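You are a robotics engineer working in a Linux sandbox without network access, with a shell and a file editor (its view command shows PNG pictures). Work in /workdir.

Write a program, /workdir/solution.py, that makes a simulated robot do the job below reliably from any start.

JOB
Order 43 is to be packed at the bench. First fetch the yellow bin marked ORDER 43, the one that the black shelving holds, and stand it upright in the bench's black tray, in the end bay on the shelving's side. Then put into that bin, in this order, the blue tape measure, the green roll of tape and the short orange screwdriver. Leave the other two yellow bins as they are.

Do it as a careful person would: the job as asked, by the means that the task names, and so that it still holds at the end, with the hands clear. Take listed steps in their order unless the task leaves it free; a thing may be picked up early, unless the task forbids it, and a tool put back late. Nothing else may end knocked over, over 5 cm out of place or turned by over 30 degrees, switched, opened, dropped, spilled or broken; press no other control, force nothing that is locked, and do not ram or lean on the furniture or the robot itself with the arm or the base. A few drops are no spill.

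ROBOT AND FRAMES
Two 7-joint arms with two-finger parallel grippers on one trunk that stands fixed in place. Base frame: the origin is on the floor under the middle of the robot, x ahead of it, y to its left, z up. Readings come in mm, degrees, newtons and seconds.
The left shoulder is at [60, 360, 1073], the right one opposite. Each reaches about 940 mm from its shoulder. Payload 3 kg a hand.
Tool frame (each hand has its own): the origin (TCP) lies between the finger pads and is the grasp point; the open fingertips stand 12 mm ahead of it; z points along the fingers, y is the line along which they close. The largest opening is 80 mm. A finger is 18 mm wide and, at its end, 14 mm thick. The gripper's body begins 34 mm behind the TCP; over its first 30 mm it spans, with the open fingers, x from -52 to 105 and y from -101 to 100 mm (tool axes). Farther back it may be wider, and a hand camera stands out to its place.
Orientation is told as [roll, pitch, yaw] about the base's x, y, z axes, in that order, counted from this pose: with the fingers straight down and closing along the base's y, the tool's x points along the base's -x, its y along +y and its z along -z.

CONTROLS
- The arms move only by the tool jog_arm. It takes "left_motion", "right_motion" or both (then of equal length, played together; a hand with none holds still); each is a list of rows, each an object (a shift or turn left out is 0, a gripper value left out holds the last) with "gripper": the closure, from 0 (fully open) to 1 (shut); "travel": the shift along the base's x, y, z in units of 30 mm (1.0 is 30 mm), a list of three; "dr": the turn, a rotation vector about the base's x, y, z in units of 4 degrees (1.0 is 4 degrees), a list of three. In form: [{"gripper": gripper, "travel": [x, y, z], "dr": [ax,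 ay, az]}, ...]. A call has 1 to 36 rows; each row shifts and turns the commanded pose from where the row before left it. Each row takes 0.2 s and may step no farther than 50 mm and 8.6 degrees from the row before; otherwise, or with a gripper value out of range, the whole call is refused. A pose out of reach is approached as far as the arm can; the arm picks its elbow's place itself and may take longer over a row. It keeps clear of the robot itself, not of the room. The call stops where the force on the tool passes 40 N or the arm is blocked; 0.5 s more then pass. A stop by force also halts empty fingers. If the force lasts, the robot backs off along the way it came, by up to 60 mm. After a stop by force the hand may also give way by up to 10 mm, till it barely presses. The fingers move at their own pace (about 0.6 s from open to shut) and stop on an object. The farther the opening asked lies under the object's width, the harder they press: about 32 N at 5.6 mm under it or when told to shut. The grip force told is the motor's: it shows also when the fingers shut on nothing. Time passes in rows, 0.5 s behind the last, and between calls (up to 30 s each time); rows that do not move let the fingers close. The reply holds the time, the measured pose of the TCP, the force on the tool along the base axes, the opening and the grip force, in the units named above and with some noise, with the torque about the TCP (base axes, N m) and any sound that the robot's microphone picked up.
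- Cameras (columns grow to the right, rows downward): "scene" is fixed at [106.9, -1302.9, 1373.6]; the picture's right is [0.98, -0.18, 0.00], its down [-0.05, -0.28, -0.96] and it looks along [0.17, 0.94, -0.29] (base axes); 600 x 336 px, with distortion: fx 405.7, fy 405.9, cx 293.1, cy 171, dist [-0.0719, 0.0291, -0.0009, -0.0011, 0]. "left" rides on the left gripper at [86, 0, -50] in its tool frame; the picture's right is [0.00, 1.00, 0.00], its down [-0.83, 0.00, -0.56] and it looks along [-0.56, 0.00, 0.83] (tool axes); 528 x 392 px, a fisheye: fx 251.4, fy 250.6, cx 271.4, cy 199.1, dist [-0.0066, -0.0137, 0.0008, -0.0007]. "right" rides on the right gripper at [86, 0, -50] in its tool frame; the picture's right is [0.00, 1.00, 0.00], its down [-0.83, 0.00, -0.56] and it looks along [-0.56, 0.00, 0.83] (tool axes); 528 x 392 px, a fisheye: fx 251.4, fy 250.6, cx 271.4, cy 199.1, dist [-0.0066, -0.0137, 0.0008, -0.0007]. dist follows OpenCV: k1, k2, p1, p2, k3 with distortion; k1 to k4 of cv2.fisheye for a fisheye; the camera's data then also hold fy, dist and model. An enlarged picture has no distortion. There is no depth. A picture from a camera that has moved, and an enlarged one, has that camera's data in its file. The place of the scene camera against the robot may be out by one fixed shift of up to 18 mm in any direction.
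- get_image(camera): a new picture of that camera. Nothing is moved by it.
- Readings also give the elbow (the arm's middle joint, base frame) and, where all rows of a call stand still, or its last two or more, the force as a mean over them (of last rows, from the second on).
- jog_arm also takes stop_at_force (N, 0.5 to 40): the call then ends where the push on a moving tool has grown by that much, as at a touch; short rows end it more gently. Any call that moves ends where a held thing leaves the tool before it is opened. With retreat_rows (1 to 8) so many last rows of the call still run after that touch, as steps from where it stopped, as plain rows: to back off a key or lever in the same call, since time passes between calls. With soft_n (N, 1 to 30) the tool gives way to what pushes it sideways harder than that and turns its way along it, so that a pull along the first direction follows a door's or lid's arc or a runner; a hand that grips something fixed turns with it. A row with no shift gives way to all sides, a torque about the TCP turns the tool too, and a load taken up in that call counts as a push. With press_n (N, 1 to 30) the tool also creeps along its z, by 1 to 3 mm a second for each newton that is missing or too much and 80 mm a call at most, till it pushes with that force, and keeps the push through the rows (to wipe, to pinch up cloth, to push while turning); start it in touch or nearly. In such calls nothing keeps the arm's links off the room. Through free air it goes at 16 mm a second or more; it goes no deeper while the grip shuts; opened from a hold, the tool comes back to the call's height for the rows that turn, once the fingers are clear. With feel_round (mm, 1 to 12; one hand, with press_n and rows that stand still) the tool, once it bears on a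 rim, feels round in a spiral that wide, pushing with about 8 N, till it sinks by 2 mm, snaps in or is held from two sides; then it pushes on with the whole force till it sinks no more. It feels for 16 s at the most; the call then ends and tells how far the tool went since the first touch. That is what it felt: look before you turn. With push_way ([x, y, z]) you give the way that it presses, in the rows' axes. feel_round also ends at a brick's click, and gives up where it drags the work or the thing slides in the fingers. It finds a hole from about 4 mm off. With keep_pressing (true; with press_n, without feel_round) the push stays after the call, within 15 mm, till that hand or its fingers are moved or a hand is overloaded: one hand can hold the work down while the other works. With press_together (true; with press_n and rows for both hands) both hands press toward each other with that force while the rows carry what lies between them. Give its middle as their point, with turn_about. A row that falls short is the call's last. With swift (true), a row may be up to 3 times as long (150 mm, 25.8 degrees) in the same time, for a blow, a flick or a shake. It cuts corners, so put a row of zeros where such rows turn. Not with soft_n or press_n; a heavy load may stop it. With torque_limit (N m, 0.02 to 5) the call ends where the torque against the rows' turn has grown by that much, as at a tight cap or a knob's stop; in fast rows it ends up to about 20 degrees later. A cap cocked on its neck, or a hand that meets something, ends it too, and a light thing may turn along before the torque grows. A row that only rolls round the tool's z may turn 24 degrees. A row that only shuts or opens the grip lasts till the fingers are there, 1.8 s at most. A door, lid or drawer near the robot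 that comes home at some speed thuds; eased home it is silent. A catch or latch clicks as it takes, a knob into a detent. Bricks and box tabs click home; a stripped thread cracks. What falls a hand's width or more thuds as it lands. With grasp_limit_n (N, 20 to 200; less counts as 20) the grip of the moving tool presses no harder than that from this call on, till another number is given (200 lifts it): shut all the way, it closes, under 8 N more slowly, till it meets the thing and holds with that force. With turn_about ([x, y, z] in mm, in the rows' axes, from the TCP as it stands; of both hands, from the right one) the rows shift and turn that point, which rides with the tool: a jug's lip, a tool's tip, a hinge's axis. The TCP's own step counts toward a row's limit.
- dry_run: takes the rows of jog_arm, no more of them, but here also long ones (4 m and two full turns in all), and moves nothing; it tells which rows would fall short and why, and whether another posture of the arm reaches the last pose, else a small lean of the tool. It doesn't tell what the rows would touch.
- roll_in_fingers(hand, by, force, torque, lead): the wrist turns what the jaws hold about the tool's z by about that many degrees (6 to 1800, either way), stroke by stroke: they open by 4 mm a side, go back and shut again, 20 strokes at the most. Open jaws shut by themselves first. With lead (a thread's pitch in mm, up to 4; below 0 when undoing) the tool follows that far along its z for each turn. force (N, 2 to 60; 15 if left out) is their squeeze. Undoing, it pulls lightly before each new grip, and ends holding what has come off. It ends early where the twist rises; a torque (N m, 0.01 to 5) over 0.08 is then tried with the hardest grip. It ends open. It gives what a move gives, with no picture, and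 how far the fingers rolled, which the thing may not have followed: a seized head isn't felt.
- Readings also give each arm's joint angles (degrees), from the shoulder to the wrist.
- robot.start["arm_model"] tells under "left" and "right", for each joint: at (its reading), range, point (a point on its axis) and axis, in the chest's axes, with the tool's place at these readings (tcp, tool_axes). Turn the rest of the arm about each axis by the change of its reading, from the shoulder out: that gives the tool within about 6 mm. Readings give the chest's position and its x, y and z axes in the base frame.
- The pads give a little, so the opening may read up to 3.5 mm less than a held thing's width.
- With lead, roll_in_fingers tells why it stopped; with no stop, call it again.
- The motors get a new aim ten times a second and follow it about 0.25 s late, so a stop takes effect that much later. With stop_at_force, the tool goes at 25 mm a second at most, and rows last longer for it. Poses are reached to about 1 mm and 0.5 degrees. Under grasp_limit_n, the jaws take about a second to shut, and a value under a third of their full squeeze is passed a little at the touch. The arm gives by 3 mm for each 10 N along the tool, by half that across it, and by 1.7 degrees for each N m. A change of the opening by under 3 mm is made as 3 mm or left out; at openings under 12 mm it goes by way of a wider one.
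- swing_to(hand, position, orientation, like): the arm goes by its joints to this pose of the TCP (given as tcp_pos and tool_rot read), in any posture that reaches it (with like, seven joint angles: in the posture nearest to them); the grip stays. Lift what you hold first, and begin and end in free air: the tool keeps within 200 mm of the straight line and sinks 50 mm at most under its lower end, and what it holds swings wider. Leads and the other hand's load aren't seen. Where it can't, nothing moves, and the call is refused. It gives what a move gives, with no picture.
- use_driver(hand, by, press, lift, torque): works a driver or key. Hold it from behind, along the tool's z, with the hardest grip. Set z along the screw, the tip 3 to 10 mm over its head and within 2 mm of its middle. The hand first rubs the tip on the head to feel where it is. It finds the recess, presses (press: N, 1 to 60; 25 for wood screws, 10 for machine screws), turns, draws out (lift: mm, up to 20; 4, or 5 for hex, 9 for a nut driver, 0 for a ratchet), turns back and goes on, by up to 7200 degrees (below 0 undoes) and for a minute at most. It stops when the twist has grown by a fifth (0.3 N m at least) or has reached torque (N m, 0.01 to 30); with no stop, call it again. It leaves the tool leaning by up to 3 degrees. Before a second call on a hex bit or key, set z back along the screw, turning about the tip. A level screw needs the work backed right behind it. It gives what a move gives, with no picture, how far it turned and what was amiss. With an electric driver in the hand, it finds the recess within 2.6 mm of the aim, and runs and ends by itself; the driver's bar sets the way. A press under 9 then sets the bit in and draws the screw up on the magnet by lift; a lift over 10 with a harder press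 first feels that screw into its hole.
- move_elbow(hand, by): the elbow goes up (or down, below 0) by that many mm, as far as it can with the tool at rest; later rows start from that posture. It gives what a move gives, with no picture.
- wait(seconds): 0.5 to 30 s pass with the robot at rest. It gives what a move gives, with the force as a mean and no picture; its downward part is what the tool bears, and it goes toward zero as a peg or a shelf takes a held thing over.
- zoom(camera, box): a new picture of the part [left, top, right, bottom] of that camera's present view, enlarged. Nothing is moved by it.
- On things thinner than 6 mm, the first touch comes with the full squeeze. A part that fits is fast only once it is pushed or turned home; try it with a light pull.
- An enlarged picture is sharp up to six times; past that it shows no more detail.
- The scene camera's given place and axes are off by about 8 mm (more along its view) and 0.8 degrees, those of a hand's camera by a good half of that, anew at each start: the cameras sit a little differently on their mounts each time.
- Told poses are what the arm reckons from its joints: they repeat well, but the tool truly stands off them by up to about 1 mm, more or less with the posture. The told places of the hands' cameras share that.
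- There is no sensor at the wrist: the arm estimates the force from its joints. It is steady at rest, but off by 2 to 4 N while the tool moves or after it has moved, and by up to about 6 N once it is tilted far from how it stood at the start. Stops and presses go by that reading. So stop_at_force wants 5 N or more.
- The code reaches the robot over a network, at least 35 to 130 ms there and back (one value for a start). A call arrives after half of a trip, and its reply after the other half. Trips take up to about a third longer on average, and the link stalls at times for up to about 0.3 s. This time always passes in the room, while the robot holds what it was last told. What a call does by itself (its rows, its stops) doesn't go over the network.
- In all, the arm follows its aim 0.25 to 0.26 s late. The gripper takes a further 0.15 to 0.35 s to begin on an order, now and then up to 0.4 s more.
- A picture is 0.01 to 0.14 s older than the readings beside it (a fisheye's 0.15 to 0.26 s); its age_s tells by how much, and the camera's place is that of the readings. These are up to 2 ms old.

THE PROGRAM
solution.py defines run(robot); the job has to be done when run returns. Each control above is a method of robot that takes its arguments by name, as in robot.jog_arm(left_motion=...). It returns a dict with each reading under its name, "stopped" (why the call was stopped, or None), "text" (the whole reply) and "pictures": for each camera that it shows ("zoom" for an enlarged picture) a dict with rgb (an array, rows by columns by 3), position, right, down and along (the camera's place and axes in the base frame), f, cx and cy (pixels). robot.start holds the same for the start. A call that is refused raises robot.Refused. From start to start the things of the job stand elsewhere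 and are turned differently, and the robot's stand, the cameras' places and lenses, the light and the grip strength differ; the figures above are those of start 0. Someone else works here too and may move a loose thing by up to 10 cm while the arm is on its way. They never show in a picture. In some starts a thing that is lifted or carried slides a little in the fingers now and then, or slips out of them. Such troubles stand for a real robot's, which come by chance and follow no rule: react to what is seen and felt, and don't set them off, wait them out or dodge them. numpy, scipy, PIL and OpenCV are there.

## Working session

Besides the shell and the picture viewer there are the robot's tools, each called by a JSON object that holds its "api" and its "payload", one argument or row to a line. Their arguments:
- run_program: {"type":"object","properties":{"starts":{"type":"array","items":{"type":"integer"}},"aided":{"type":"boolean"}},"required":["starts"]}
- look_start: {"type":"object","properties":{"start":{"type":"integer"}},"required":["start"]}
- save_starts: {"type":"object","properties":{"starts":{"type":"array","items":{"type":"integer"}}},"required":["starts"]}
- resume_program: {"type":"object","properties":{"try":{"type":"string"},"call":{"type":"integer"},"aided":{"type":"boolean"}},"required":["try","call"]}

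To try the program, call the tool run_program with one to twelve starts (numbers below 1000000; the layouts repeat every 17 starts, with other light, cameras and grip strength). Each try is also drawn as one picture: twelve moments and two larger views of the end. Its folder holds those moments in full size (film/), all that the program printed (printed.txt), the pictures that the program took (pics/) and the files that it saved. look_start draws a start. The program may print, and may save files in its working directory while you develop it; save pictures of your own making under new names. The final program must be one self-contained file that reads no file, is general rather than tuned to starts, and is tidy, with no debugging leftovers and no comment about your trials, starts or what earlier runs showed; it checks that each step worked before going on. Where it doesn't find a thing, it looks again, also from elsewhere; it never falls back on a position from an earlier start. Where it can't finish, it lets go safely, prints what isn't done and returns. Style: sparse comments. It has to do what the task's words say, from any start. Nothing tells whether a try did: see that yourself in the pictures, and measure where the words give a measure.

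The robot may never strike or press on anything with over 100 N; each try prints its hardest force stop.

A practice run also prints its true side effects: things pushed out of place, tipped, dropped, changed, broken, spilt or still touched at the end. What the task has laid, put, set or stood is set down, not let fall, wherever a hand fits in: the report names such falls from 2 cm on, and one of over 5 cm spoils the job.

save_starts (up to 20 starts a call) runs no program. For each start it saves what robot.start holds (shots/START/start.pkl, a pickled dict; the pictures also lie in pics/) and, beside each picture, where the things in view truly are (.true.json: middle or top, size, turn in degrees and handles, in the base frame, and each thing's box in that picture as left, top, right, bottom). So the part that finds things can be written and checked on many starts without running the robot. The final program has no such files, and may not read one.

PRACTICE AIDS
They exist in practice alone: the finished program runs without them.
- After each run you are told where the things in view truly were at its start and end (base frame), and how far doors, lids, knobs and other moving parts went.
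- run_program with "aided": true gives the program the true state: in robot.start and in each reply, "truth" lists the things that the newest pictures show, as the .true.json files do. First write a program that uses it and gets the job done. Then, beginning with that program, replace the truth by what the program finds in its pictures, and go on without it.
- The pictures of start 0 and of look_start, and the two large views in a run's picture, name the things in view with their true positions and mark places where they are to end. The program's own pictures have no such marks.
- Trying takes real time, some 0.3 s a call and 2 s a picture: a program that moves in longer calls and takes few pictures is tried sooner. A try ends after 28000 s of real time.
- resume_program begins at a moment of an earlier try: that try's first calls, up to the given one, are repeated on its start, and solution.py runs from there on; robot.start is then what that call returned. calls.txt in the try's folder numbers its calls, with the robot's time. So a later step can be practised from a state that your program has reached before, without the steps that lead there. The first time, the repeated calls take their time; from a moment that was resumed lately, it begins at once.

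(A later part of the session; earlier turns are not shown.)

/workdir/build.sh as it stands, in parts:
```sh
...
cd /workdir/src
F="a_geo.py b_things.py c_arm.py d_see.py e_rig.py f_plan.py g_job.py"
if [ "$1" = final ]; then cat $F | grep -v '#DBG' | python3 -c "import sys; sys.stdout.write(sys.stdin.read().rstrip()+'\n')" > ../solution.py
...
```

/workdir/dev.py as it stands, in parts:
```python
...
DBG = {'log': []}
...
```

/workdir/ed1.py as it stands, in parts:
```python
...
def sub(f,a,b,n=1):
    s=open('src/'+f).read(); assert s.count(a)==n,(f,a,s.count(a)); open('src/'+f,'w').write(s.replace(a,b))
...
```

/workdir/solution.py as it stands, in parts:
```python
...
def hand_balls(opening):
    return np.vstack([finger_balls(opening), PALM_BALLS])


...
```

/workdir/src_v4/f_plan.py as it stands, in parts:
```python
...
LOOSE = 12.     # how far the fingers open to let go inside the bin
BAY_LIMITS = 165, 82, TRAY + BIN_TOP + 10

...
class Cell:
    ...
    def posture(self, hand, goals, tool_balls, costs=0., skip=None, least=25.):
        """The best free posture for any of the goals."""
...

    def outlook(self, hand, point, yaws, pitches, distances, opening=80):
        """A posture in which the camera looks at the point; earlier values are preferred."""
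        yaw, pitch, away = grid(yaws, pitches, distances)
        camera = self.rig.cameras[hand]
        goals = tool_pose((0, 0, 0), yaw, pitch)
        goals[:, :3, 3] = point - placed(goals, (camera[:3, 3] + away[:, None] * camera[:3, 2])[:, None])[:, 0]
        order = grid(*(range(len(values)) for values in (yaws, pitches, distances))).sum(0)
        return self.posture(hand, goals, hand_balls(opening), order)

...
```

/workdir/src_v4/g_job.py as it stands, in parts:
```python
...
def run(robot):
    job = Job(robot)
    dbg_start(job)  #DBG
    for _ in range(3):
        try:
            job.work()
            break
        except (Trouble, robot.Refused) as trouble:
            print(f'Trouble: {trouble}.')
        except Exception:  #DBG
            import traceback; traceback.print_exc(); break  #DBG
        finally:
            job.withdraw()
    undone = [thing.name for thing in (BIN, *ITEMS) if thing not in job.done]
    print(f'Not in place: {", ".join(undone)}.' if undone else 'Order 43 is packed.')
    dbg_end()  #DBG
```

```bash
cd /workdir; python3 - <<'E'
from ed1 import sub
sub('f_plan.py',"def outlook(self, hand, point, yaws, pitches, distances, opening=80):","def outlook(self, hand, point, yaws, pitches, distances):")
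sub('f_plan.py',"return self.posture(hand, goals, hand_balls(opening), order)","return self.posture(hand, goals, hand_balls(80), order)")
sub('f_plan.py',"BAY_LIMITS = 165, 82,","BAY_LIMITS = 155, 82,")
sub('g_job.py',"""        except (Trouble, robot.Refused) as trouble:
            print(f'Trouble: {trouble}.')
        except Exception:  #DBG
            import traceback; traceback.print_exc(); break  #DBG
""","""        except Exception as trouble:
            print(f'{type(trouble).__name__}: {trouble}.')
            import traceback; traceback.print_exc()  #DBG
""")
E
./build.sh final; tail -22 solution.py; grep -n dbg solution.py; md5sum solution.py
```

```text
            self.survey()
        self.find_bin()
        self.stand_bin()
        self.cell.lying = {BIN: self.cell.lying[BIN]}
        for item in ITEMS:
            if item not in self.done:
                self.pack(item)
                self.stand_bin()


def run(robot):
    job = Job(robot)
    for _ in range(3):
        try:
            job.work()
            break
        except Exception as trouble:
            print(f'{type(trouble).__name__}: {trouble}.')
        finally:
            job.withdraw()
    undone = [thing.name for thing in (BIN, *ITEMS) if thing not in job.done]
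    print(f'Not in place: {", ".join(undone)}.' if undone else 'Order 43 is packed.')
7e5e6f210603321af1e1d3e3088bb6e6  solution.py
```

{"api": "run_program", "payload": {
  "starts": [5100,5101,5102,5103,5104,5105,5106,5107,5108,5109,5110,5111]
}}

```text
start 5100: the program ran to its end; ended at 505 s after 302 calls; force stops 0; side effects: stubby screwdriver on the floor; picture: runs/039_start5100/film.png
truly, at the start (base frame, mm): parts bin middle [170.0, -783.0, 1061.0], turned -179.0 degrees; right tray bay top [483.0, -256.0, 814.0], turned -90.0 degrees; tape measure middle [889.0, -117.0, 859.0], turned 85.0 degrees; yellow bin top [170.0, -769.0, 1002.0], turned -179.0 degrees; insulating tape middle [837.0, 17.0, 835.0], turned -8.0 degrees; stubby screwdriver middle [721.0, 172.0, 842.0], turned -127.0 degrees
truly, at the end (base frame, mm): parts bin middle [483.0, -256.0, 877.0], turned 90.0 degrees; right tray bay top [483.0, -256.0, 814.0], turned -90.0 degrees; tape measure middle [409.0, -275.0, 851.0], turned -90.0 degrees; yellow bin top [497.0, -256.0, 818.0], turned 90.0 degrees; insulating tape middle [492.0, -280.0, 827.0], turned -131.0 degrees; stubby screwdriver middle [830.0, -626.0, 16.0], turned 54.0 degrees
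truly, parts that move: clamp lever turns from 0 (shut) to 75 (open) degrees: 0 at the start, 0 to 0 on the way, 0 at the end; tablet holder slides from 0 (shut) to 60 (open) mm: -0 at the start, -0 to -0 on the way, -0 at the end
Trouble: the screwdriver was not found.
Trouble: the screwdriver was not found.
Trouble: the screwdriver was not found.
Not in place: screwdriver.

start 5101: the program ran to its end; ended at 314 s after 178 calls; force stops 0; side effects: none; picture: runs/039_start5101/film.png
truly, at the start (base frame, mm): parts bin middle [170.0, -783.0, 1061.0], turned -179.0 degrees; right tray bay top [483.0, -256.0, 814.0], turned -90.0 degrees; tape measure middle [906.0, -148.0, 859.0], turned 177.0 degrees; yellow bin top [170.0, -769.0, 1002.0], turned -179.0 degrees; insulating tape middle [816.0, -205.0, 835.0], turned 103.0 degrees; stubby screwdriver middle [730.0, -87.0, 842.0], turned -109.0 degrees
truly, at the end (base frame, mm): parts bin middle [484.0, -253.0, 877.0], turned 90.0 degrees; right tray bay top [483.0, -256.0, 814.0], turned -90.0 degrees; tape measure middle [409.0, -271.0, 851.0], turned 90.0 degrees; yellow bin top [497.0, -253.0, 818.0], turned 90.0 degrees; insulating tape middle [493.0, -282.0, 827.0], turned -124.0 degrees; stubby screwdriver middle [493.0, -259.0, 854.0], turned 90.0 degrees
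truly, parts that move: clamp lever turns from 0 (shut) to 75 (open) degrees: 0 at the start, 0 to 0 on the way, 0 at the end; tablet holder slides from 0 (shut) to 60 (open) mm: -0 at the start, -0 to -0 on the way, -0 at the end
Order 43 is packed.

start 5102: the program ran to its end; ended at 436 s after 260 calls; force stops 0; side effects: none; picture: runs/039_start5102/film.png
truly, at the start (base frame, mm): parts bin middle [120.0, -833.0, 1061.0], turned -179.0 degrees; right tray bay top [433.0, -306.0, 814.0], turned -90.0 degrees; tape measure middle [771.0, -76.0, 859.0], turned -138.0 degrees; yellow bin top [120.0, -819.0, 1002.0], turned -179.0 degrees; insulating tape middle [832.0, 111.0, 835.0], turned -86.0 degrees; stubby screwdriver middle [637.0, 53.0, 842.0], turned -7.0 degrees
truly, at the end (base frame, mm): parts bin middle [432.0, -302.0, 877.0], turned 90.0 degrees; right tray bay top [433.0, -306.0, 814.0], turned -90.0 degrees; tape measure middle [358.0, -322.0, 851.0], turned -90.0 degrees; yellow bin top [446.0, -302.0, 818.0], turned 90.0 degrees; insulating tape middle [441.0, -323.0, 827.0], turned 160.0 degrees; stubby screwdriver middle [442.0, -312.0, 842.0], turned 86.0 degrees
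truly, parts that move: tare key slides from 0 (shut) to 2 (open) mm: -0 at the start, -0 to -0 on the way, -0 at the end; clamp lever turns from 0 (shut) to 75 (open) degrees: 0 at the start, 0 to 0 on the way, 0 at the end; tablet holder slides from 0 (shut) to 60 (open) mm: -0 at the start, -0 to -0 on the way, -0 at the end
Order 43 is packed.

start 5103: the program ran to its end; ended at 1153 s after 619 calls; force stops 0; side effects: none; picture: runs/039_start5103/film.png
truly, at the start (base frame, mm): parts bin middle [120.0, -833.0, 1061.0], turned -179.0 degrees; right tray bay top [433.0, -306.0, 814.0], turned -90.0 degrees; tape measure middle [812.0, 28.0, 859.0], turned 2.0 degrees; insulating tape middle [803.0, -66.0, 835.0], turned 115.0 degrees; stubby screwdriver middle [864.0, 145.0, 842.0], turned -135.0 degrees
truly, at the end (base frame, mm): parts bin middle [433.0, -304.0, 877.0], turned 90.0 degrees; right tray bay top [433.0, -306.0, 814.0], turned -90.0 degrees; tape measure middle [806.0, -104.0, 860.0], turned 14.0 degrees; yellow bin top [446.0, -304.0, 818.0], turned 90.0 degrees; insulating tape middle [816.0, -35.0, 835.0], turned 132.0 degrees; stubby screwdriver middle [864.0, 145.0, 842.0], turned -135.0 degrees; tare key middle [272.0, 550.0, 869.0], slid to -0.0 (shut 0.0, open 2.0)
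truly, parts that move: tare key slides from 0 (shut) to 2 (open) mm: -0 at the start, -0 to -0 on the way, -0 at the end; clamp lever turns from 0 (shut) to 75 (open) degrees: 0 at the start, 0 to 0 on the way, 0 at the end; tablet holder slides from 0 (shut) to 60 (open) mm: -0 at the start, -0 to -0 on the way, -0 at the end
Trouble: the tape measure could not be put into the bin.
Trouble: the tape measure could not be put into the bin.
Trouble: the tape measure could not be put into the bin.
Not in place: tape measure, roll of tape, screwdriver.

start 5104: the program ran to its end; ended at 284 s after 157 calls; force stops 0; side effects: none; picture: runs/039_start5104/film.png
truly, at the start (base frame, mm): parts bin middle [120.0, -833.0, 1061.0], turned -179.0 degrees; right tray bay top [433.0, -306.0, 814.0], turned -90.0 degrees; tape measure middle [643.0, -29.0, 859.0], turned 28.0 degrees; yellow bin top [120.0, -819.0, 1002.0], turned -179.0 degrees; insulating tape middle [877.0, -63.0, 835.0], turned -63.0 degrees; stubby screwdriver middle [831.0, 67.0, 842.0], turned 41.0 degrees
truly, at the end (base frame, mm): parts bin middle [432.0, -305.0, 877.0], turned 90.0 degrees; right tray bay top [433.0, -306.0, 814.0], turned -90.0 degrees; tape measure middle [357.0, -326.0, 851.0], turned 90.0 degrees; yellow bin top [446.0, -305.0, 818.0], turned 90.0 degrees; insulating tape middle [439.0, -329.0, 827.0], turned -144.0 degrees; stubby screwdriver middle [440.0, -314.0, 852.0], turned 90.0 degrees; tare key middle [273.0, 550.0, 869.0], slid to -0.0 (shut 0.0, open 2.0)
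truly, parts that move: tare key slides from 0 (shut) to 2 (open) mm: -0 at the start, -0 to -0 on the way, -0 at the end; clamp lever turns from 0 (shut) to 75 (open) degrees: 0 at the start, 0 to 0 on the way, 0 at the end; tablet holder slides from 0 (shut) to 60 (open) mm: -0 at the start, -0 to -0 on the way, -0 at the end
Order 43 is packed.

start 5105: the program ran to its end; ended at 412 s after 229 calls; force stops 0; side effects: none; picture: runs/039_start5105/film.png
truly, at the start (base frame, mm): parts bin middle [120.0, -833.0, 1061.0], turned -179.0 degrees; right tray bay top [433.0, -306.0, 814.0], turned -90.0 degrees; tape measure middle [889.0, -129.0, 859.0], turned -168.0 degrees; yellow bin top [120.0, -819.0, 1002.0], turned -179.0 degrees; insulating tape middle [905.0, 129.0, 835.0], turned 24.0 degrees; stubby screwdriver middle [810.0, -50.0, 842.0], turned 81.0 degrees
truly, at the end (base frame, mm): parts bin middle [431.0, -308.0, 877.0], turned 90.0 degrees; right tray bay top [433.0, -306.0, 814.0], turned -90.0 degrees; tape measure middle [356.0, -328.0, 851.0], turned -89.0 degrees; yellow bin top [444.0, -308.0, 818.0], turned 90.0 degrees; insulating tape middle [437.0, -335.0, 827.0], turned -175.0 degrees; stubby screwdriver middle [437.0, -320.0, 851.0], turned 92.0 degrees
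truly, parts that move: tare key slides from 0 (shut) to 2 (open) mm: -0 at the start, -0 to -0 on the way, -0 at the end; clamp lever turns from 0 (shut) to 75 (open) degrees: 0 at the start, 0 to 0 on the way, 0 at the end; tablet holder slides from 0 (shut) to 60 (open) mm: -0 at the start, -0 to -0 on the way, -0 at the end
Order 43 is packed.

start 5106: the program ran to its end; ended at 1422 s after 857 calls; force stops 0; side effects: none; picture: runs/039_start5106/film.png
truly, at the start (base frame, mm): parts bin middle [120.0, -833.0, 1061.0], turned -179.0 degrees; right tray bay top [433.0, -306.0, 814.0], turned -90.0 degrees; tape measure middle [650.0, -190.0, 859.0], turned -160.0 degrees; yellow bin top [120.0, -819.0, 1002.0], turned -179.0 degrees; insulating tape middle [832.0, -19.0, 835.0], turned 136.0 degrees; stubby screwdriver middle [647.0, -47.0, 842.0], turned -127.0 degrees
truly, at the end (base frame, mm): parts bin middle [431.0, -307.0, 877.0], turned 90.0 degrees; right tray bay top [433.0, -306.0, 814.0], turned -90.0 degrees; tape measure middle [700.0, 83.0, 860.0], turned 71.0 degrees; yellow bin top [445.0, -307.0, 818.0], turned 90.0 degrees; insulating tape middle [832.0, -19.0, 835.0], turned 136.0 degrees; stubby screwdriver middle [647.0, -47.0, 842.0], turned -127.0 degrees
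truly, parts that move: tare key slides from 0 (shut) to 2 (open) mm: -0 at the start, -0 to -0 on the way, -0 at the end; clamp lever turns from 0 (shut) to 75 (open) degrees: 0 at the start, 0 to 0 on the way, 0 at the end; tablet holder slides from 0 (shut) to 60 (open) mm: -0 at the start, -0 to -0 on the way, -0 at the end
Trouble: the tape measure could not be put into the bin.
Trouble: the tape measure could not be put into the bin.
Trouble: the tape measure could not be put into the bin.
Not in place: tape measure, roll of tape, screwdriver.

start 5107: the program ran to its end; ended at 267 s after 153 calls; force stops 0; side effects: none; picture: runs/039_start5107/film.png
truly, at the start (base frame, mm): parts bin middle [170.0, -783.0, 1061.0], turned -179.0 degrees; right tray bay top [483.0, -256.0, 814.0], turned -90.0 degrees; tape measure middle [681.0, -127.0, 861.0], turned 40.0 degrees; yellow bin top [170.0, -769.0, 1002.0], turned -179.0 degrees; insulating tape middle [725.0, 10.0, 835.0], turned 47.0 degrees; stubby screwdriver middle [911.0, -83.0, 842.0], turned -16.0 degrees
truly, at the end (base frame, mm): parts bin middle [483.0, -254.0, 877.0], turned 89.0 degrees; right tray bay top [483.0, -256.0, 814.0], turned -90.0 degrees; tape measure middle [408.0, -273.0, 851.0], turned 90.0 degrees; yellow bin top [496.0, -255.0, 818.0], turned 89.0 degrees; insulating tape middle [491.0, -283.0, 827.0], turned 4.0 degrees; stubby screwdriver middle [492.0, -266.0, 853.0], turned 88.0 degrees
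truly, parts that move: clamp lever turns from 0 (shut) to 75 (open) degrees: 0 at the start, 0 to 0 on the way, 0 at the end; tablet holder slides from 0 (shut) to 60 (open) mm: -0 at the start, -0 to -0 on the way, -0 at the end
Order 43 is packed.

start 5108: the program ran to its end; ended at 281 s after 159 calls; force stops 0; side effects: none; picture: runs/039_start5108/film.png
truly, at the start (base frame, mm): parts bin middle [120.0, -833.0, 1061.0], turned -179.0 degrees; right tray bay top [433.0, -306.0, 814.0], turned -90.0 degrees; tape measure middle [801.0, -51.0, 859.0], turned -85.0 degrees; yellow bin top [120.0, -819.0, 1002.0], turned -179.0 degrees; insulating tape middle [667.0, 98.0, 835.0], turned 62.0 degrees; stubby screwdriver middle [870.0, 24.0, 842.0], turned -116.0 degrees
truly, at the end (base frame, mm): parts bin middle [431.0, -307.0, 877.0], turned 90.0 degrees; right tray bay top [433.0, -306.0, 814.0], turned -90.0 degrees; tape measure middle [355.0, -328.0, 851.0], turned 90.0 degrees; yellow bin top [444.0, -307.0, 818.0], turned 90.0 degrees; insulating tape middle [438.0, -334.0, 827.0], turned 1.0 degrees; stubby screwdriver middle [436.0, -314.0, 854.0], turned 91.0 degrees; tare key middle [273.0, 550.0, 869.0], slid to -0.0 (shut 0.0, open 2.0)
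truly, parts that move: tare key slides from 0 (shut) to 2 (open) mm: -0 at the start, -0 to -0 on the way, -0 at the end; clamp lever turns from 0 (shut) to 75 (open) degrees: 0 at the start, 0 to 0 on the way, 0 at the end; tablet holder slides from 0 (shut) to 60 (open) mm: -0 at the start, -0 to -0 on the way, -0 at the end
Order 43 is packed.

start 5109: the program ran to its end; ended at 401 s after 232 calls; force stops 0; side effects: none; picture: runs/039_start5109/film.png
truly, at the start (base frame, mm): parts bin middle [120.0, -833.0, 1061.0], turned -179.0 degrees; right tray bay top [433.0, -306.0, 814.0], turned -90.0 degrees; tape measure middle [843.0, -157.0, 859.0], turned 104.0 degrees; yellow bin top [120.0, -819.0, 1002.0], turned -179.0 degrees; insulating tape middle [690.0, -61.0, 835.0], turned -9.0 degrees; stubby screwdriver middle [882.0, 35.0, 842.0], turned -110.0 degrees
truly, at the end (base frame, mm): parts bin middle [431.0, -308.0, 877.0], turned 90.0 degrees; right tray bay top [433.0, -306.0, 814.0], turned -90.0 degrees; tape measure middle [355.0, -328.0, 851.0], turned -90.0 degrees; yellow bin top [445.0, -308.0, 818.0], turned 90.0 degrees; insulating tape middle [438.0, -335.0, 827.0], turned -50.0 degrees; stubby screwdriver middle [440.0, -314.0, 853.0], turned 88.0 degrees
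truly, parts that move: tare key slides from 0 (shut) to 2 (open) mm: -0 at the start, -0 to -0 on the way, -0 at the end; clamp lever turns from 0 (shut) to 75 (open) degrees: 0 at the start, 0 to 0 on the way, 0 at the end; tablet holder slides from 0 (shut) to 60 (open) mm: -0 at the start, -0 to -0 on the way, -0 at the end
Order 43 is packed.

start 5110: the program ran to its end; ended at 273 s after 151 calls; force stops 0; side effects: none; picture: runs/039_start5110/film.png
truly, at the start (base frame, mm): parts bin middle [120.0, -833.0, 1061.0], turned -179.0 degrees; right tray bay top [433.0, -306.0, 814.0], turned -90.0 degrees; tape measure middle [698.0, -236.0, 859.0], turned -84.0 degrees; yellow bin top [120.0, -819.0, 1002.0], turned -179.0 degrees; insulating tape middle [665.0, 45.0, 835.0], turned 119.0 degrees; stubby screwdriver middle [887.0, -19.0, 842.0], turned 58.0 degrees
truly, at the end (base frame, mm): parts bin middle [433.0, -303.0, 877.0], turned 90.0 degrees; right tray bay top [433.0, -306.0, 814.0], turned -90.0 degrees; tape measure middle [359.0, -323.0, 851.0], turned 90.0 degrees; yellow bin top [446.0, -303.0, 818.0], turned 90.0 degrees; insulating tape middle [442.0, -329.0, 827.0], turned 169.0 degrees; stubby screwdriver middle [442.0, -315.0, 850.0], turned 93.0 degrees; tare key middle [272.0, 550.0, 869.0], slid to -0.0 (shut 0.0, open 2.0)
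truly, parts that move: tare key slides from 0 (shut) to 2 (open) mm: -0 at the start, -0 to -0 on the way, -0 at the end; clamp lever turns from 0 (shut) to 75 (open) degrees: 0 at the start, 0 to 0 on the way, 0 at the end; tablet holder slides from 0 (shut) to 60 (open) mm: -0 at the start, -0 to -0 on the way, -0 at the end
Order 43 is packed.

start 5111: the program ran to its end; ended at 299 s after 171 calls; force stops 0; side effects: none; picture: runs/039_start5111/film.png
truly, at the start (base frame, mm): parts bin middle [120.0, -833.0, 1061.0], turned -179.0 degrees; right tray bay top [433.0, -306.0, 814.0], turned -90.0 degrees; tape measure middle [728.0, -198.0, 859.0], turned -177.0 degrees; insulating tape middle [692.0, 29.0, 835.0], turned 5.0 degrees; stubby screwdriver middle [861.0, 45.0, 842.0], turned 141.0 degrees
truly, at the end (base frame, mm): parts bin middle [434.0, -304.0, 877.0], turned 90.0 degrees; right tray bay top [433.0, -306.0, 814.0], turned -90.0 degrees; tape measure middle [360.0, -327.0, 851.0], turned -90.0 degrees; yellow bin top [447.0, -304.0, 818.0], turned 90.0 degrees; insulating tape middle [443.0, -331.0, 827.0], turned -54.0 degrees; stubby screwdriver middle [442.0, -310.0, 854.0], turned 90.0 degrees
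truly, parts that move: tare key slides from 0 (shut) to 2 (open) mm: -0 at the start, -0 to -0 on the way, -0 at the end; clamp lever turns from 0 (shut) to 75 (open) degrees: 0 at the start, 0 to 0 on the way, 0 at the end; tablet holder slides from 0 (shut) to 60 (open) mm: -0 at the start, -0 to -0 on the way, -0 at the end
Order 43 is packed.
```

```bash
cd /workdir; ls runs/039_start5103 runs/039_start5103/pics | head -20; ls runs/039_start5103/pics | wc -l; sed -n 50,125p runs/039_start5103/calls.txt | awk '{printf "%s %s %s %s| ", $1,$2,$4,$5}'; echo; sed -n 50,140p runs/039_start5106/calls.txt | awk '{printf "%s %s %s %s| ", $1,$2,$4,$5}'
```

```text
runs/039_start5103:
calls.txt
film
film.png
pics
printed.txt
solution.py

runs/039_start5103/pics:
000_left.json
000_left.png
000_right.json
000_right.png
000_scene.json
000_scene.png
007_right.json
007_right.png
011_right.json
011_right.png
018_right.json
272
50 83.4 swing_to | 51 85.5 swing_to | 52 86.6 wait | 53 86.7 get_image | 54 90.6 swing_to | 55 92.7 swing_to | 56 94.9 swing_to | 57 96.0 wait | 58 96.1 get_image | 59 98.3 jog_arm | 60 99.4 wait | 61 99.5 get_image | 62 101.1 jog_arm | 63 105.1 jog_arm | 64 107.2 jog_arm | 65 109.4 jog_arm | 66 110.4 swing_to | 67 112.1 swing_to | 68 113.8 swing_to | 69 115.3 jog_arm | 70 117.1 jog_arm | 71 119.6 swing_to | 72 120.7 wait | 73 120.8 get_image | 74 123.6 swing_to | 75 124.7 wait | 76 124.8 get_image | 77 126.5 swing_to | 78 128.0 swing_to | 79 129.1 wait | 80 129.2 get_image | 81 133.0 swing_to | 82 134.1 wait | 83 134.2 get_image | 84 138.2 swing_to | 85 140.3 swing_to | 86 141.5 wait | 87 141.6 get_image | 88 146.5 swing_to | 89 148.9 swing_to | 90 151.3 swing_to | 91 153.7 swing_to | 92 154.8 wait | 93 154.9 get_image | 94 158.2 swing_to | 95 160.6 swing_to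 | 96 163.0 swing_to | 97 164.2 wait | 98 164.3 get_image | 99 168.1 swing_to | 100 169.2 wait | 101 169.3 get_image | 102 173.3 swing_to | 103 175.5 swing_to | 104 176.6 wait | 105 176.7 get_image | 106 181.9 swing_to | 107 184.3 swing_to | 108 186.6 swing_to | 109 188.9 swing_to | 110 190.1 wait | 111 190.2 get_image | 112 193.4 swing_to | 113 195.7 swing_to | 114 198.0 swing_to | 115 199.1 wait | 116 199.3 get_image | 117 202.9 swing_to | 118 204.0 wait | 119 204.1 get_image | 120 207.9 swing_to | 121 210.0 swing_to | 122 211.1 wait | 123 211.2 get_image | 124 216.2 swing_to | 125 218.5 swing_to | 
50 84.6 swing_to | 51 86.6 swing_to | 52 87.6 wait | 53 87.7 get_image | 54 90.7 swing_to | 55 91.8 wait | 56 91.8 get_image | 57 94.1 jog_arm | 58 95.2 wait | 59 95.2 get_image | 60 96.9 jog_arm | 61 100.9 jog_arm | 62 102.8 jog_arm | 63 105.0 jog_arm | 64 106.7 swing_to | 65 108.3 swing_to | 66 110.2 jog_arm | 67 112.0 swing_to | 68 113.8 swing_to | 69 114.9 wait | 70 114.9 get_image | 71 118.4 swing_to | 72 119.5 wait | 73 119.5 get_image | 74 121.6 jog_arm | 75 122.7 wait | 76 122.7 get_image | 77 124.2 jog_arm | 78 128.3 jog_arm | 79 130.0 jog_arm | 80 132.2 jog_arm | 81 133.1 swing_to | 82 135.1 swing_to | 83 136.0 swing_to | 84 137.6 jog_arm | 85 139.3 jog_arm | 86 141.8 swing_to | 87 142.9 wait | 88 142.9 get_image | 89 145.5 swing_to | 90 146.5 wait | 91 146.6 get_image | 92 148.2 swing_to | 93 149.5 swing_to | 94 150.7 wait | 95 150.7 get_image | 96 154.5 swing_to | 97 155.5 wait | 98 155.6 get_image | 99 158.7 swing_to | 100 159.8 wait | 101 159.8 get_image | 102 162.5 jog_arm | 103 164.2 swing_to | 104 165.8 swing_to | 105 167.9 swing_to | 106 170.0 swing_to | 107 171.6 swing_to | 108 172.7 wait | 109 172.7 get_image | 110 175.3 swing_to | 111 177.1 swing_to | 112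 178.2 wait | 113 178.2 get_image | 114 180.3 swing_to | 115 181.3 wait | 116 181.4 get_image | 117 184.2 swing_to | 118 186.2 swing_to | 119 188.2 swing_to | 120 189.3 wait | 121 189.3 get_image | 122 191.6 jog_arm | 123 193.5 swing_to | 124 195.3 swing_to | 125 197.2 swing_to | 126 198.2 wait | 127 198.3 get_image | 128 201.2 swing_to | 129 202.8 swing_to | 130 204.4 swing_to | 131 206.5 swing_to | 132 208.6 swing_to | 133 210.9 swing_to | 134 212.0 wait | 135 212.1 get_image | 136 215.6 swing_to | 137 216.6 wait | 138 216.7 get_image | 139 221.0 swing_to | 140 223.1 swing_to | 
```

View /workdir/runs/039_start5103/film.png

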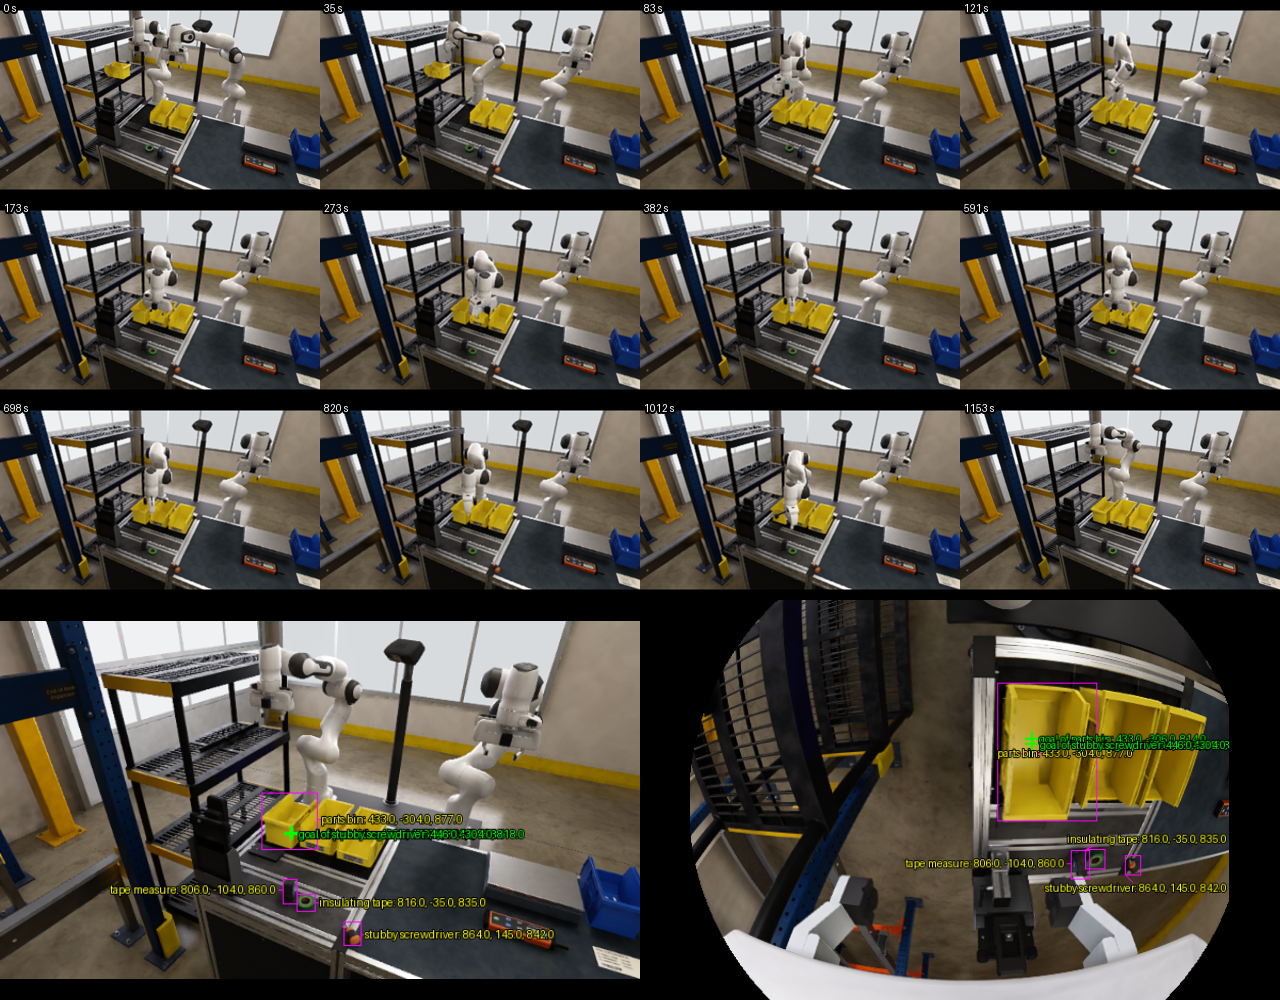

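```bash
cd /workdir; ls runs/039_start5103/pics/*.png | sed -n 8,24p | xargs -n1 basename | tr '\n' ' '; ls runs/039_start5106/pics/*.png | sed -n 8,26p | xargs -n1 basename | tr '\n' ' '; cat runs/039_start5103/pics/007_right.json | head -c 900; echo; cat reg.py | head -40
```

```text
029_right.png 035_right.png 038_right.png 062_right.png 067_right.png 074_right.png 077_right.png 093_right.png 096_right.png 101_right.png 104_right.png 109_right.png 117_right.png 123_right.png 126_right.png 131_right.png 138_right.png 028_right.png 035_right.png 038_right.png 063_right.png 068_right.png 072_right.png 075_right.png 090_right.png 093_right.png 097_right.png 112_right.png 115_right.png 120_right.png 123_right.png 127_right.png 136_left.png 141_left.png 144_left.png 150_left.png {"position": [217.8, -50.7, 1374.8], "right": [0.0016, 1.0, -0.0002], "down": [0.9128, -0.0013, 0.4083], "along": [0.4083, -0.0008, -0.9128], "f": 251.4, "cx": 271.4, "cy": 199.1, "fy": 250.6, "dist": [-0.0066, -0.0137, 0.0008, -0.0007], "model": "fisheye", "age_s": 0.205}
# regression of item and bin fits on logged shots: python3 reg.py module runs...
import sys,importlib,glob,pickle,cv2,numpy as np
from multiprocessing import Pool
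M=importlib.import_module(sys.argv[1])
def one(d):
    cv2.setNumThreads(1); run=d.split('/')[1]; out=[]
    n=int(run.split('start')[1]); 
    try: st=pickle.load(open(f'shots/{n}/start.pkl','rb'))
    except FileNotFoundError: st=None
    for e in pickle.load(open(d,'rb')):
        if not e['tag'].startswith('seen'): continue
        it=[i for i in (*M.ITEMS,M.BIN) if e['tag']=='seen '+i.name][0]
        t=[t for t in e['truth'] or [] if t['name']==M.TRUE_NAMES[it.name] and not (it is M.BIN and abs(t['yaw']+90)<5 and t['centre'][1]>-150)]
        if not t: continue
        t=t[0]; rgb=cv2.imdecode(e['pic']['rgb'],1)
        if int(run[:3])<21: rgb=np.minimum(rgb*M.white_balance(st['pictures'][e['hand']]['rgb']),255)
        sh=M.Shot(dict(e['pic'],rgb=rgb),e['tool'],e['opening'],e['mount']); sh.in_front=e['in_front']
        cell=M.Cell(None); cell.bay=e['bay']; c=np.array(t['centre'])
        if it is M.BIN:
            if e['n']%3: continue
            f=[M.locate(it,sh,c+[40,-30,0],e['extra'][0][2,3],170,beside=[(T,M.BIN.pieces) for T in e['bins']])]
        else:
            pl=sh.patches(it.colour,cell.bay,np.arange(-160,560,3),np.arange(-130,680,3),M.DECK+25)
            f=[M.locate(it,sh,p,cell.floor_under(p),30) for p in pl[:4]]
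        s,r,fit=max(f,key=lambda r:r[2],default=(M.pose(),0,0))
        yaw=M.wrapped(M.heading(s)-t['yaw']-90*(it is M.BIN))*(it is not M.ROLL)
        out.append((it.name,run,e['n'],np.linalg.norm(s[:2,3]-c[:2]),abs(yaw),fit,r,np.linalg.norm(sh.eye()[:3,3]-c),t['tilt']))
    return out
R=sum(Pool(2).map(one,sorted(sum((glob.glob(f'runs/{p}*/log.pkl') for p in sys.argv[2:]),[]))),[])
for it in (*M.ITEMS,M.BIN):
    a=np.array([r[3:6] for r in R if r[0]==it.name]); print(it.name,len(a),'err',np.percentile(a[:,0],[50,90,99]),'yaw',np.percentile(a[:,1],[50,90,99]),'fit',np.percentile(a[:,2]*100,[0,5,50]))
for r in R:
    if r[3]>7 or r[4]>8 or r[5]<.5: print('  ',r[:3],np.round(r[3:],2).tolist())
```

```bash
cd /workdir; cat > sheet.py <<'E'
import sys,glob,cv2,numpy as np
d,a,b,cols=sys.argv[1],int(sys.argv[2]),int(sys.argv[3]),int(sys.argv[4]); sc=float(sys.argv[5]) if len(sys.argv)>5 else 1
fs=[f for f in sorted(glob.glob(d+'/pics/*.png')) if a<=int(f.split('/')[-1].split('_')[0])<=b and 'scene' not in f]
ims=[]
for f in fs:
    im=cv2.resize(cv2.imread(f),None,fx=sc,fy=sc,interpolation=cv2.INTER_AREA); cv2.putText(im,f.split('/')[-1][:-4],(3,14),0,.5,(0,255,255),1); ims.append(im)
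while len(ims)%cols: ims.append(ims[0]*0)
cv2.imwrite('pics/a.png',np.vstack([np.hstack(ims[i:i+cols]) for i in range(0,len(ims),cols)]))
E
python3 sheet.py runs/039_start5103 67 126 3 .85
```

```text
(no output)
```

View /workdir/pics/a.png

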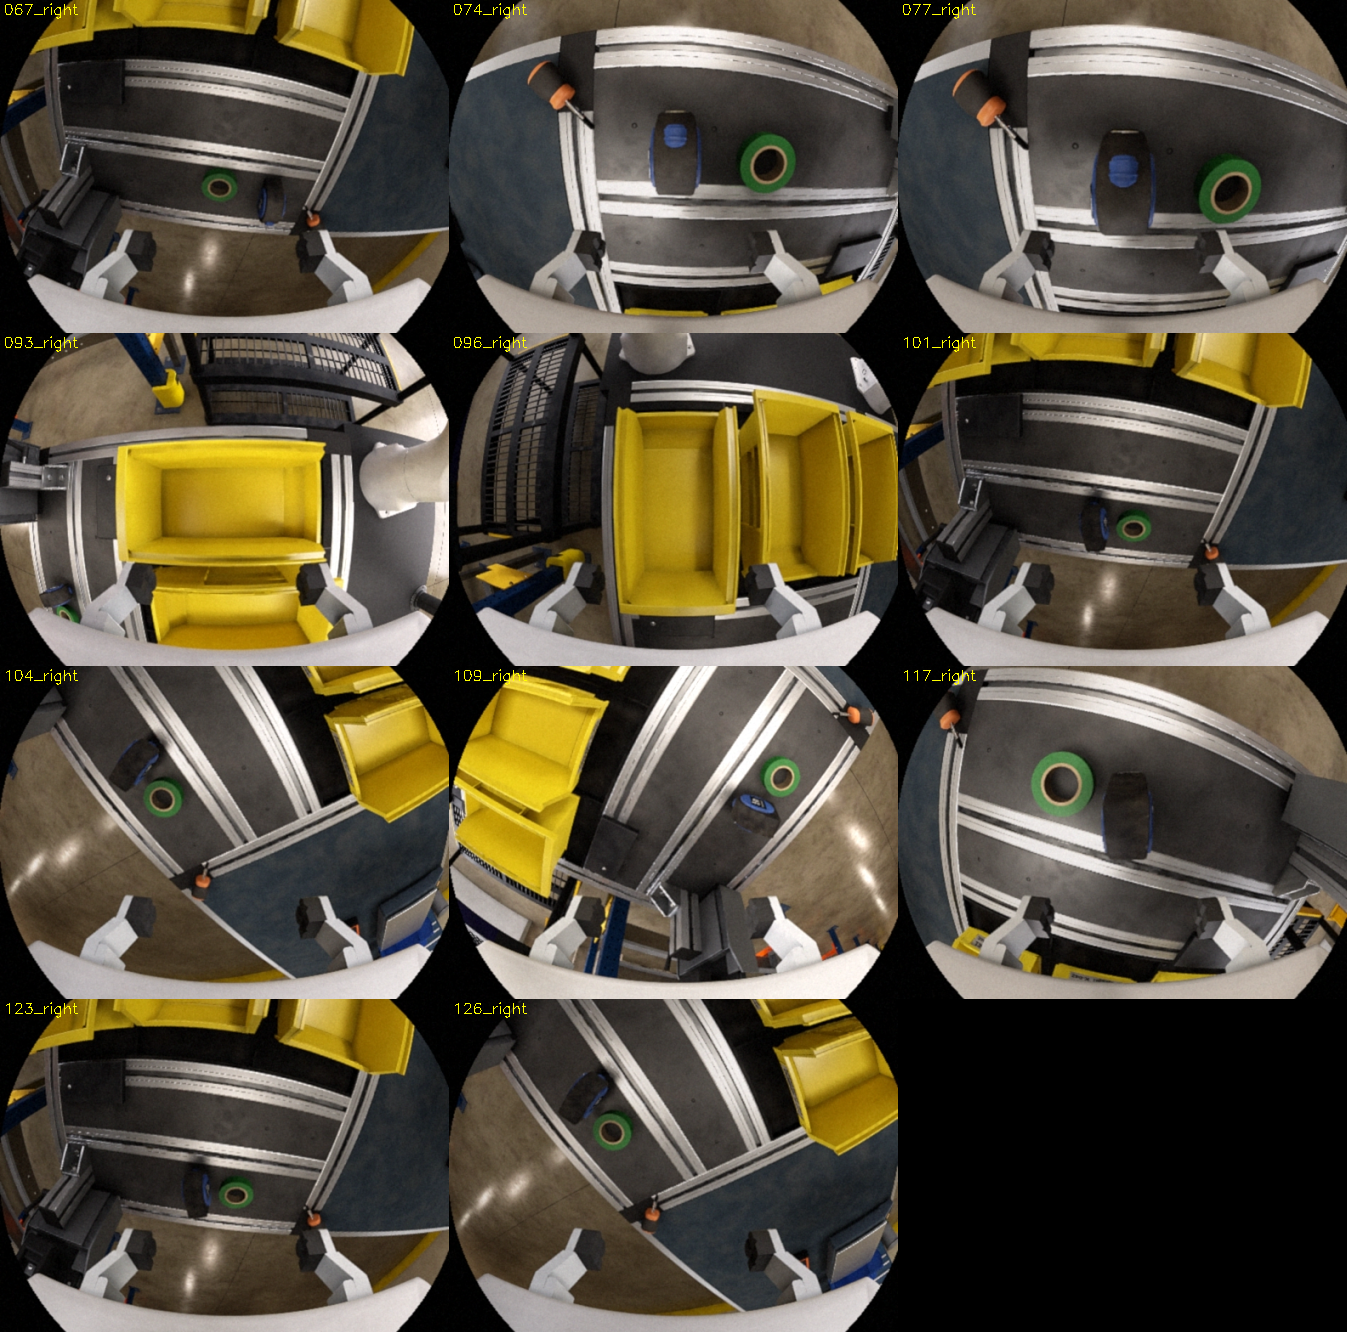

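```bash
cd /workdir; python3 sheet.py runs/039_start5106 68 165 4 .64
```

```text
(no output)
```

View /workdir/pics/a.png

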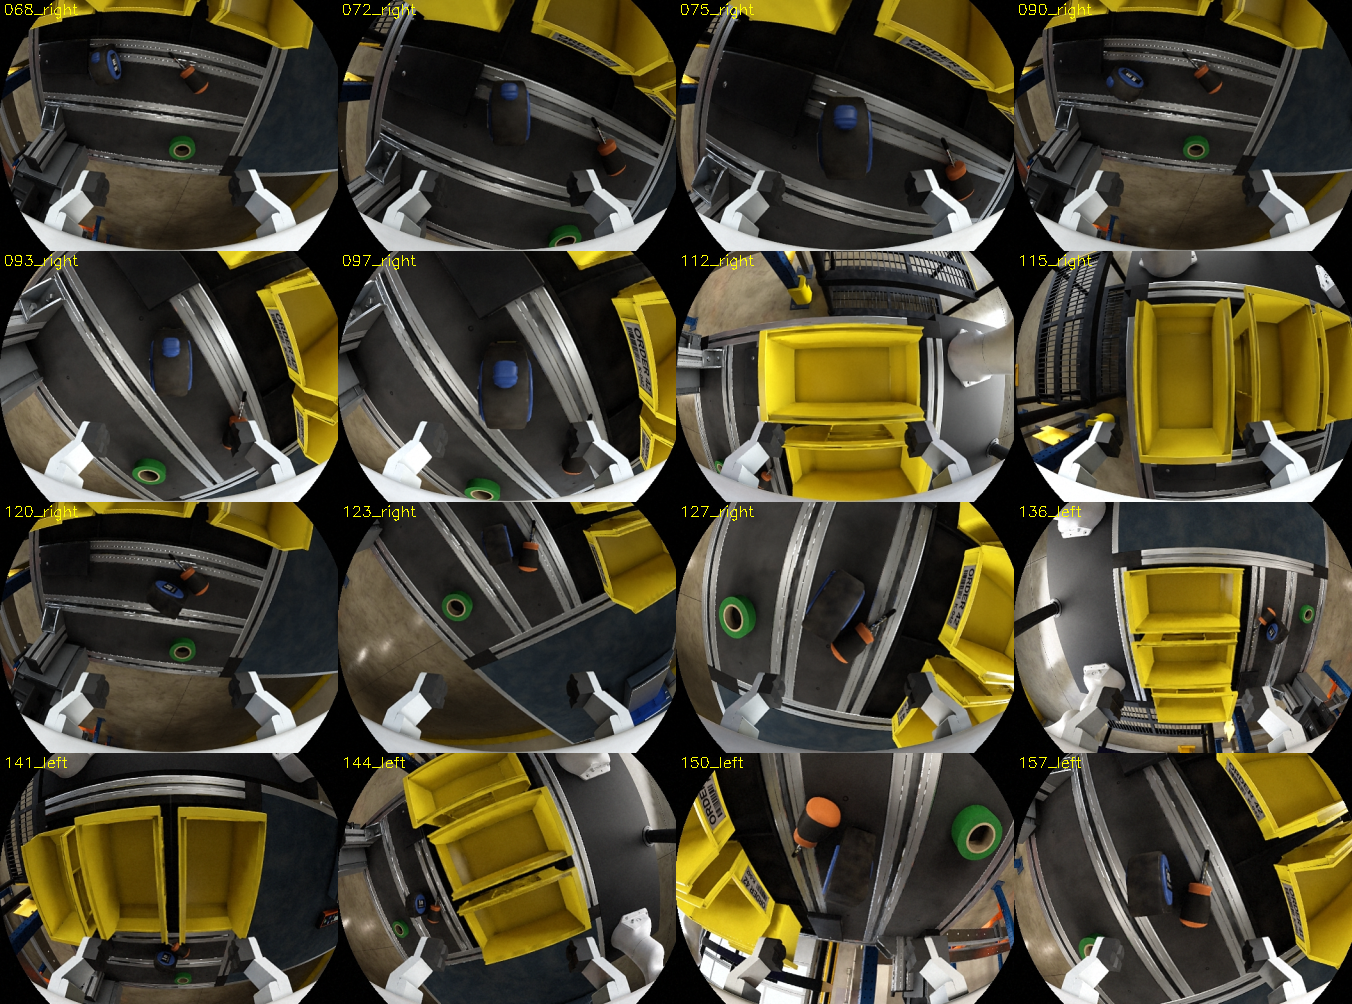

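```bash
cd /workdir; sed -n 140,260p runs/039_start5100/calls.txt | awk '{printf "%s %s %s|", $1,$2,substr($4,1,3)}'; ls runs/039_start5100/pics/*.png | tail -42 | xargs -n1 basename | tr '\n' ' '; python3 sheet.py runs/039_start5100 205 300 5 .5
```

```text
140 258.0 jog|141 260.1 jog|142 262.2 jog|143 263.7 jog|144 265.5 jog|145 267.9 jog|146 269.4 jog|147 270.8 swi|148 271.9 wai|149 272.1 get|150 275.2 swi|151 276.7 swi|152 278.5 swi|153 280.0 swi|154 281.1 wai|155 281.3 get|156 283.2 swi|157 285.1 swi|158 286.2 wai|159 286.3 get|160 288.5 swi|161 289.6 wai|162 289.8 get|163 292.5 swi|164 294.8 swi|165 295.9 wai|166 296.0 get|167 298.1 jog|168 299.2 wai|169 299.4 get|170 300.7 jog|171 304.7 jog|172 306.5 jog|173 308.8 jog|174 311.1 swi|175 312.7 jog|176 314.6 jog|177 317.4 jog|178 319.2 jog|179 321.4 jog|180 323.4 swi|181 325.3 swi|182 327.2 swi|183 328.9 swi|184 330.5 swi|185 332.1 swi|186 334.3 swi|187 335.4 wai|188 335.6 get|189 337.4 jog|190 338.5 wai|191 338.6 get|192 339.8 jog|193 343.8 jog|194 345.4 jog|195 347.6 jog|196 349.8 swi|197 351.9 swi|198 354.1 swi|199 356.2 jog|200 358.2 jog|201 359.8 swi|202 361.0 wai|203 361.1 get|204 364.0 swi|205 365.2 wai|206 365.3 get|207 367.4 swi|208 369.7 swi|209 370.8 wai|210 370.9 get|211 373.8 swi|212 374.9 wai|213 375.1 get|214 377.3 swi|215 379.6 swi|216 380.7 wai|217 380.8 get|218 383.1 swi|219 385.2 swi|220 387.4 swi|221 389.6 swi|222 390.9 swi|223 392.0 wai|224 392.1 get|225 394.2 swi|226 396.0 swi|227 397.2 wai|228 397.3 get|229 398.8 swi|230 399.9 wai|231 400.1 get|232 403.0 swi|233 404.1 wai|234 404.2 get|235 406.8 swi|236 408.2 swi|237 410.3 swi|238 411.4 wai|239 411.5 get|240 415.1 swi|241 417.3 swi|242 418.4 wai|243 418.5 get|244 420.7 swi|245 421.8 wai|246 421.9 get|247 424.2 swi|248 426.4 swi|249 427.6 wai|250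 427.7 get|251 429.9 swi|252 432.1 swi|253 434.3 swi|254 436.5 swi|255 438.5 swi|256 439.6 wai|257 439.7 get|258 441.8 swi|259 443.6 swi|260 444.7 wai|101_right.png 105_right.png 122_right.png 125_right.png 138_right.png 151_right.png 156_right.png 160_right.png 170_right.png 183_right.png 189_left.png 193_left.png 197_left.png 201_left.png 204_left.png 225_right.png 229_right.png 242_right.png 245_right.png 249_right.png 252_right.png 257_right.png 264_right.png 268_right.png 272_right.png 275_right.png 280_right.png 285_right.png 288_right.png 292_right.png 299_right.png 304_right.png 307_right.png 310_right.png 315_right.png 320_right.png 323_right.png 327_right.png 334_right.png 339_right.png 342_right.png 345_right.png 
```

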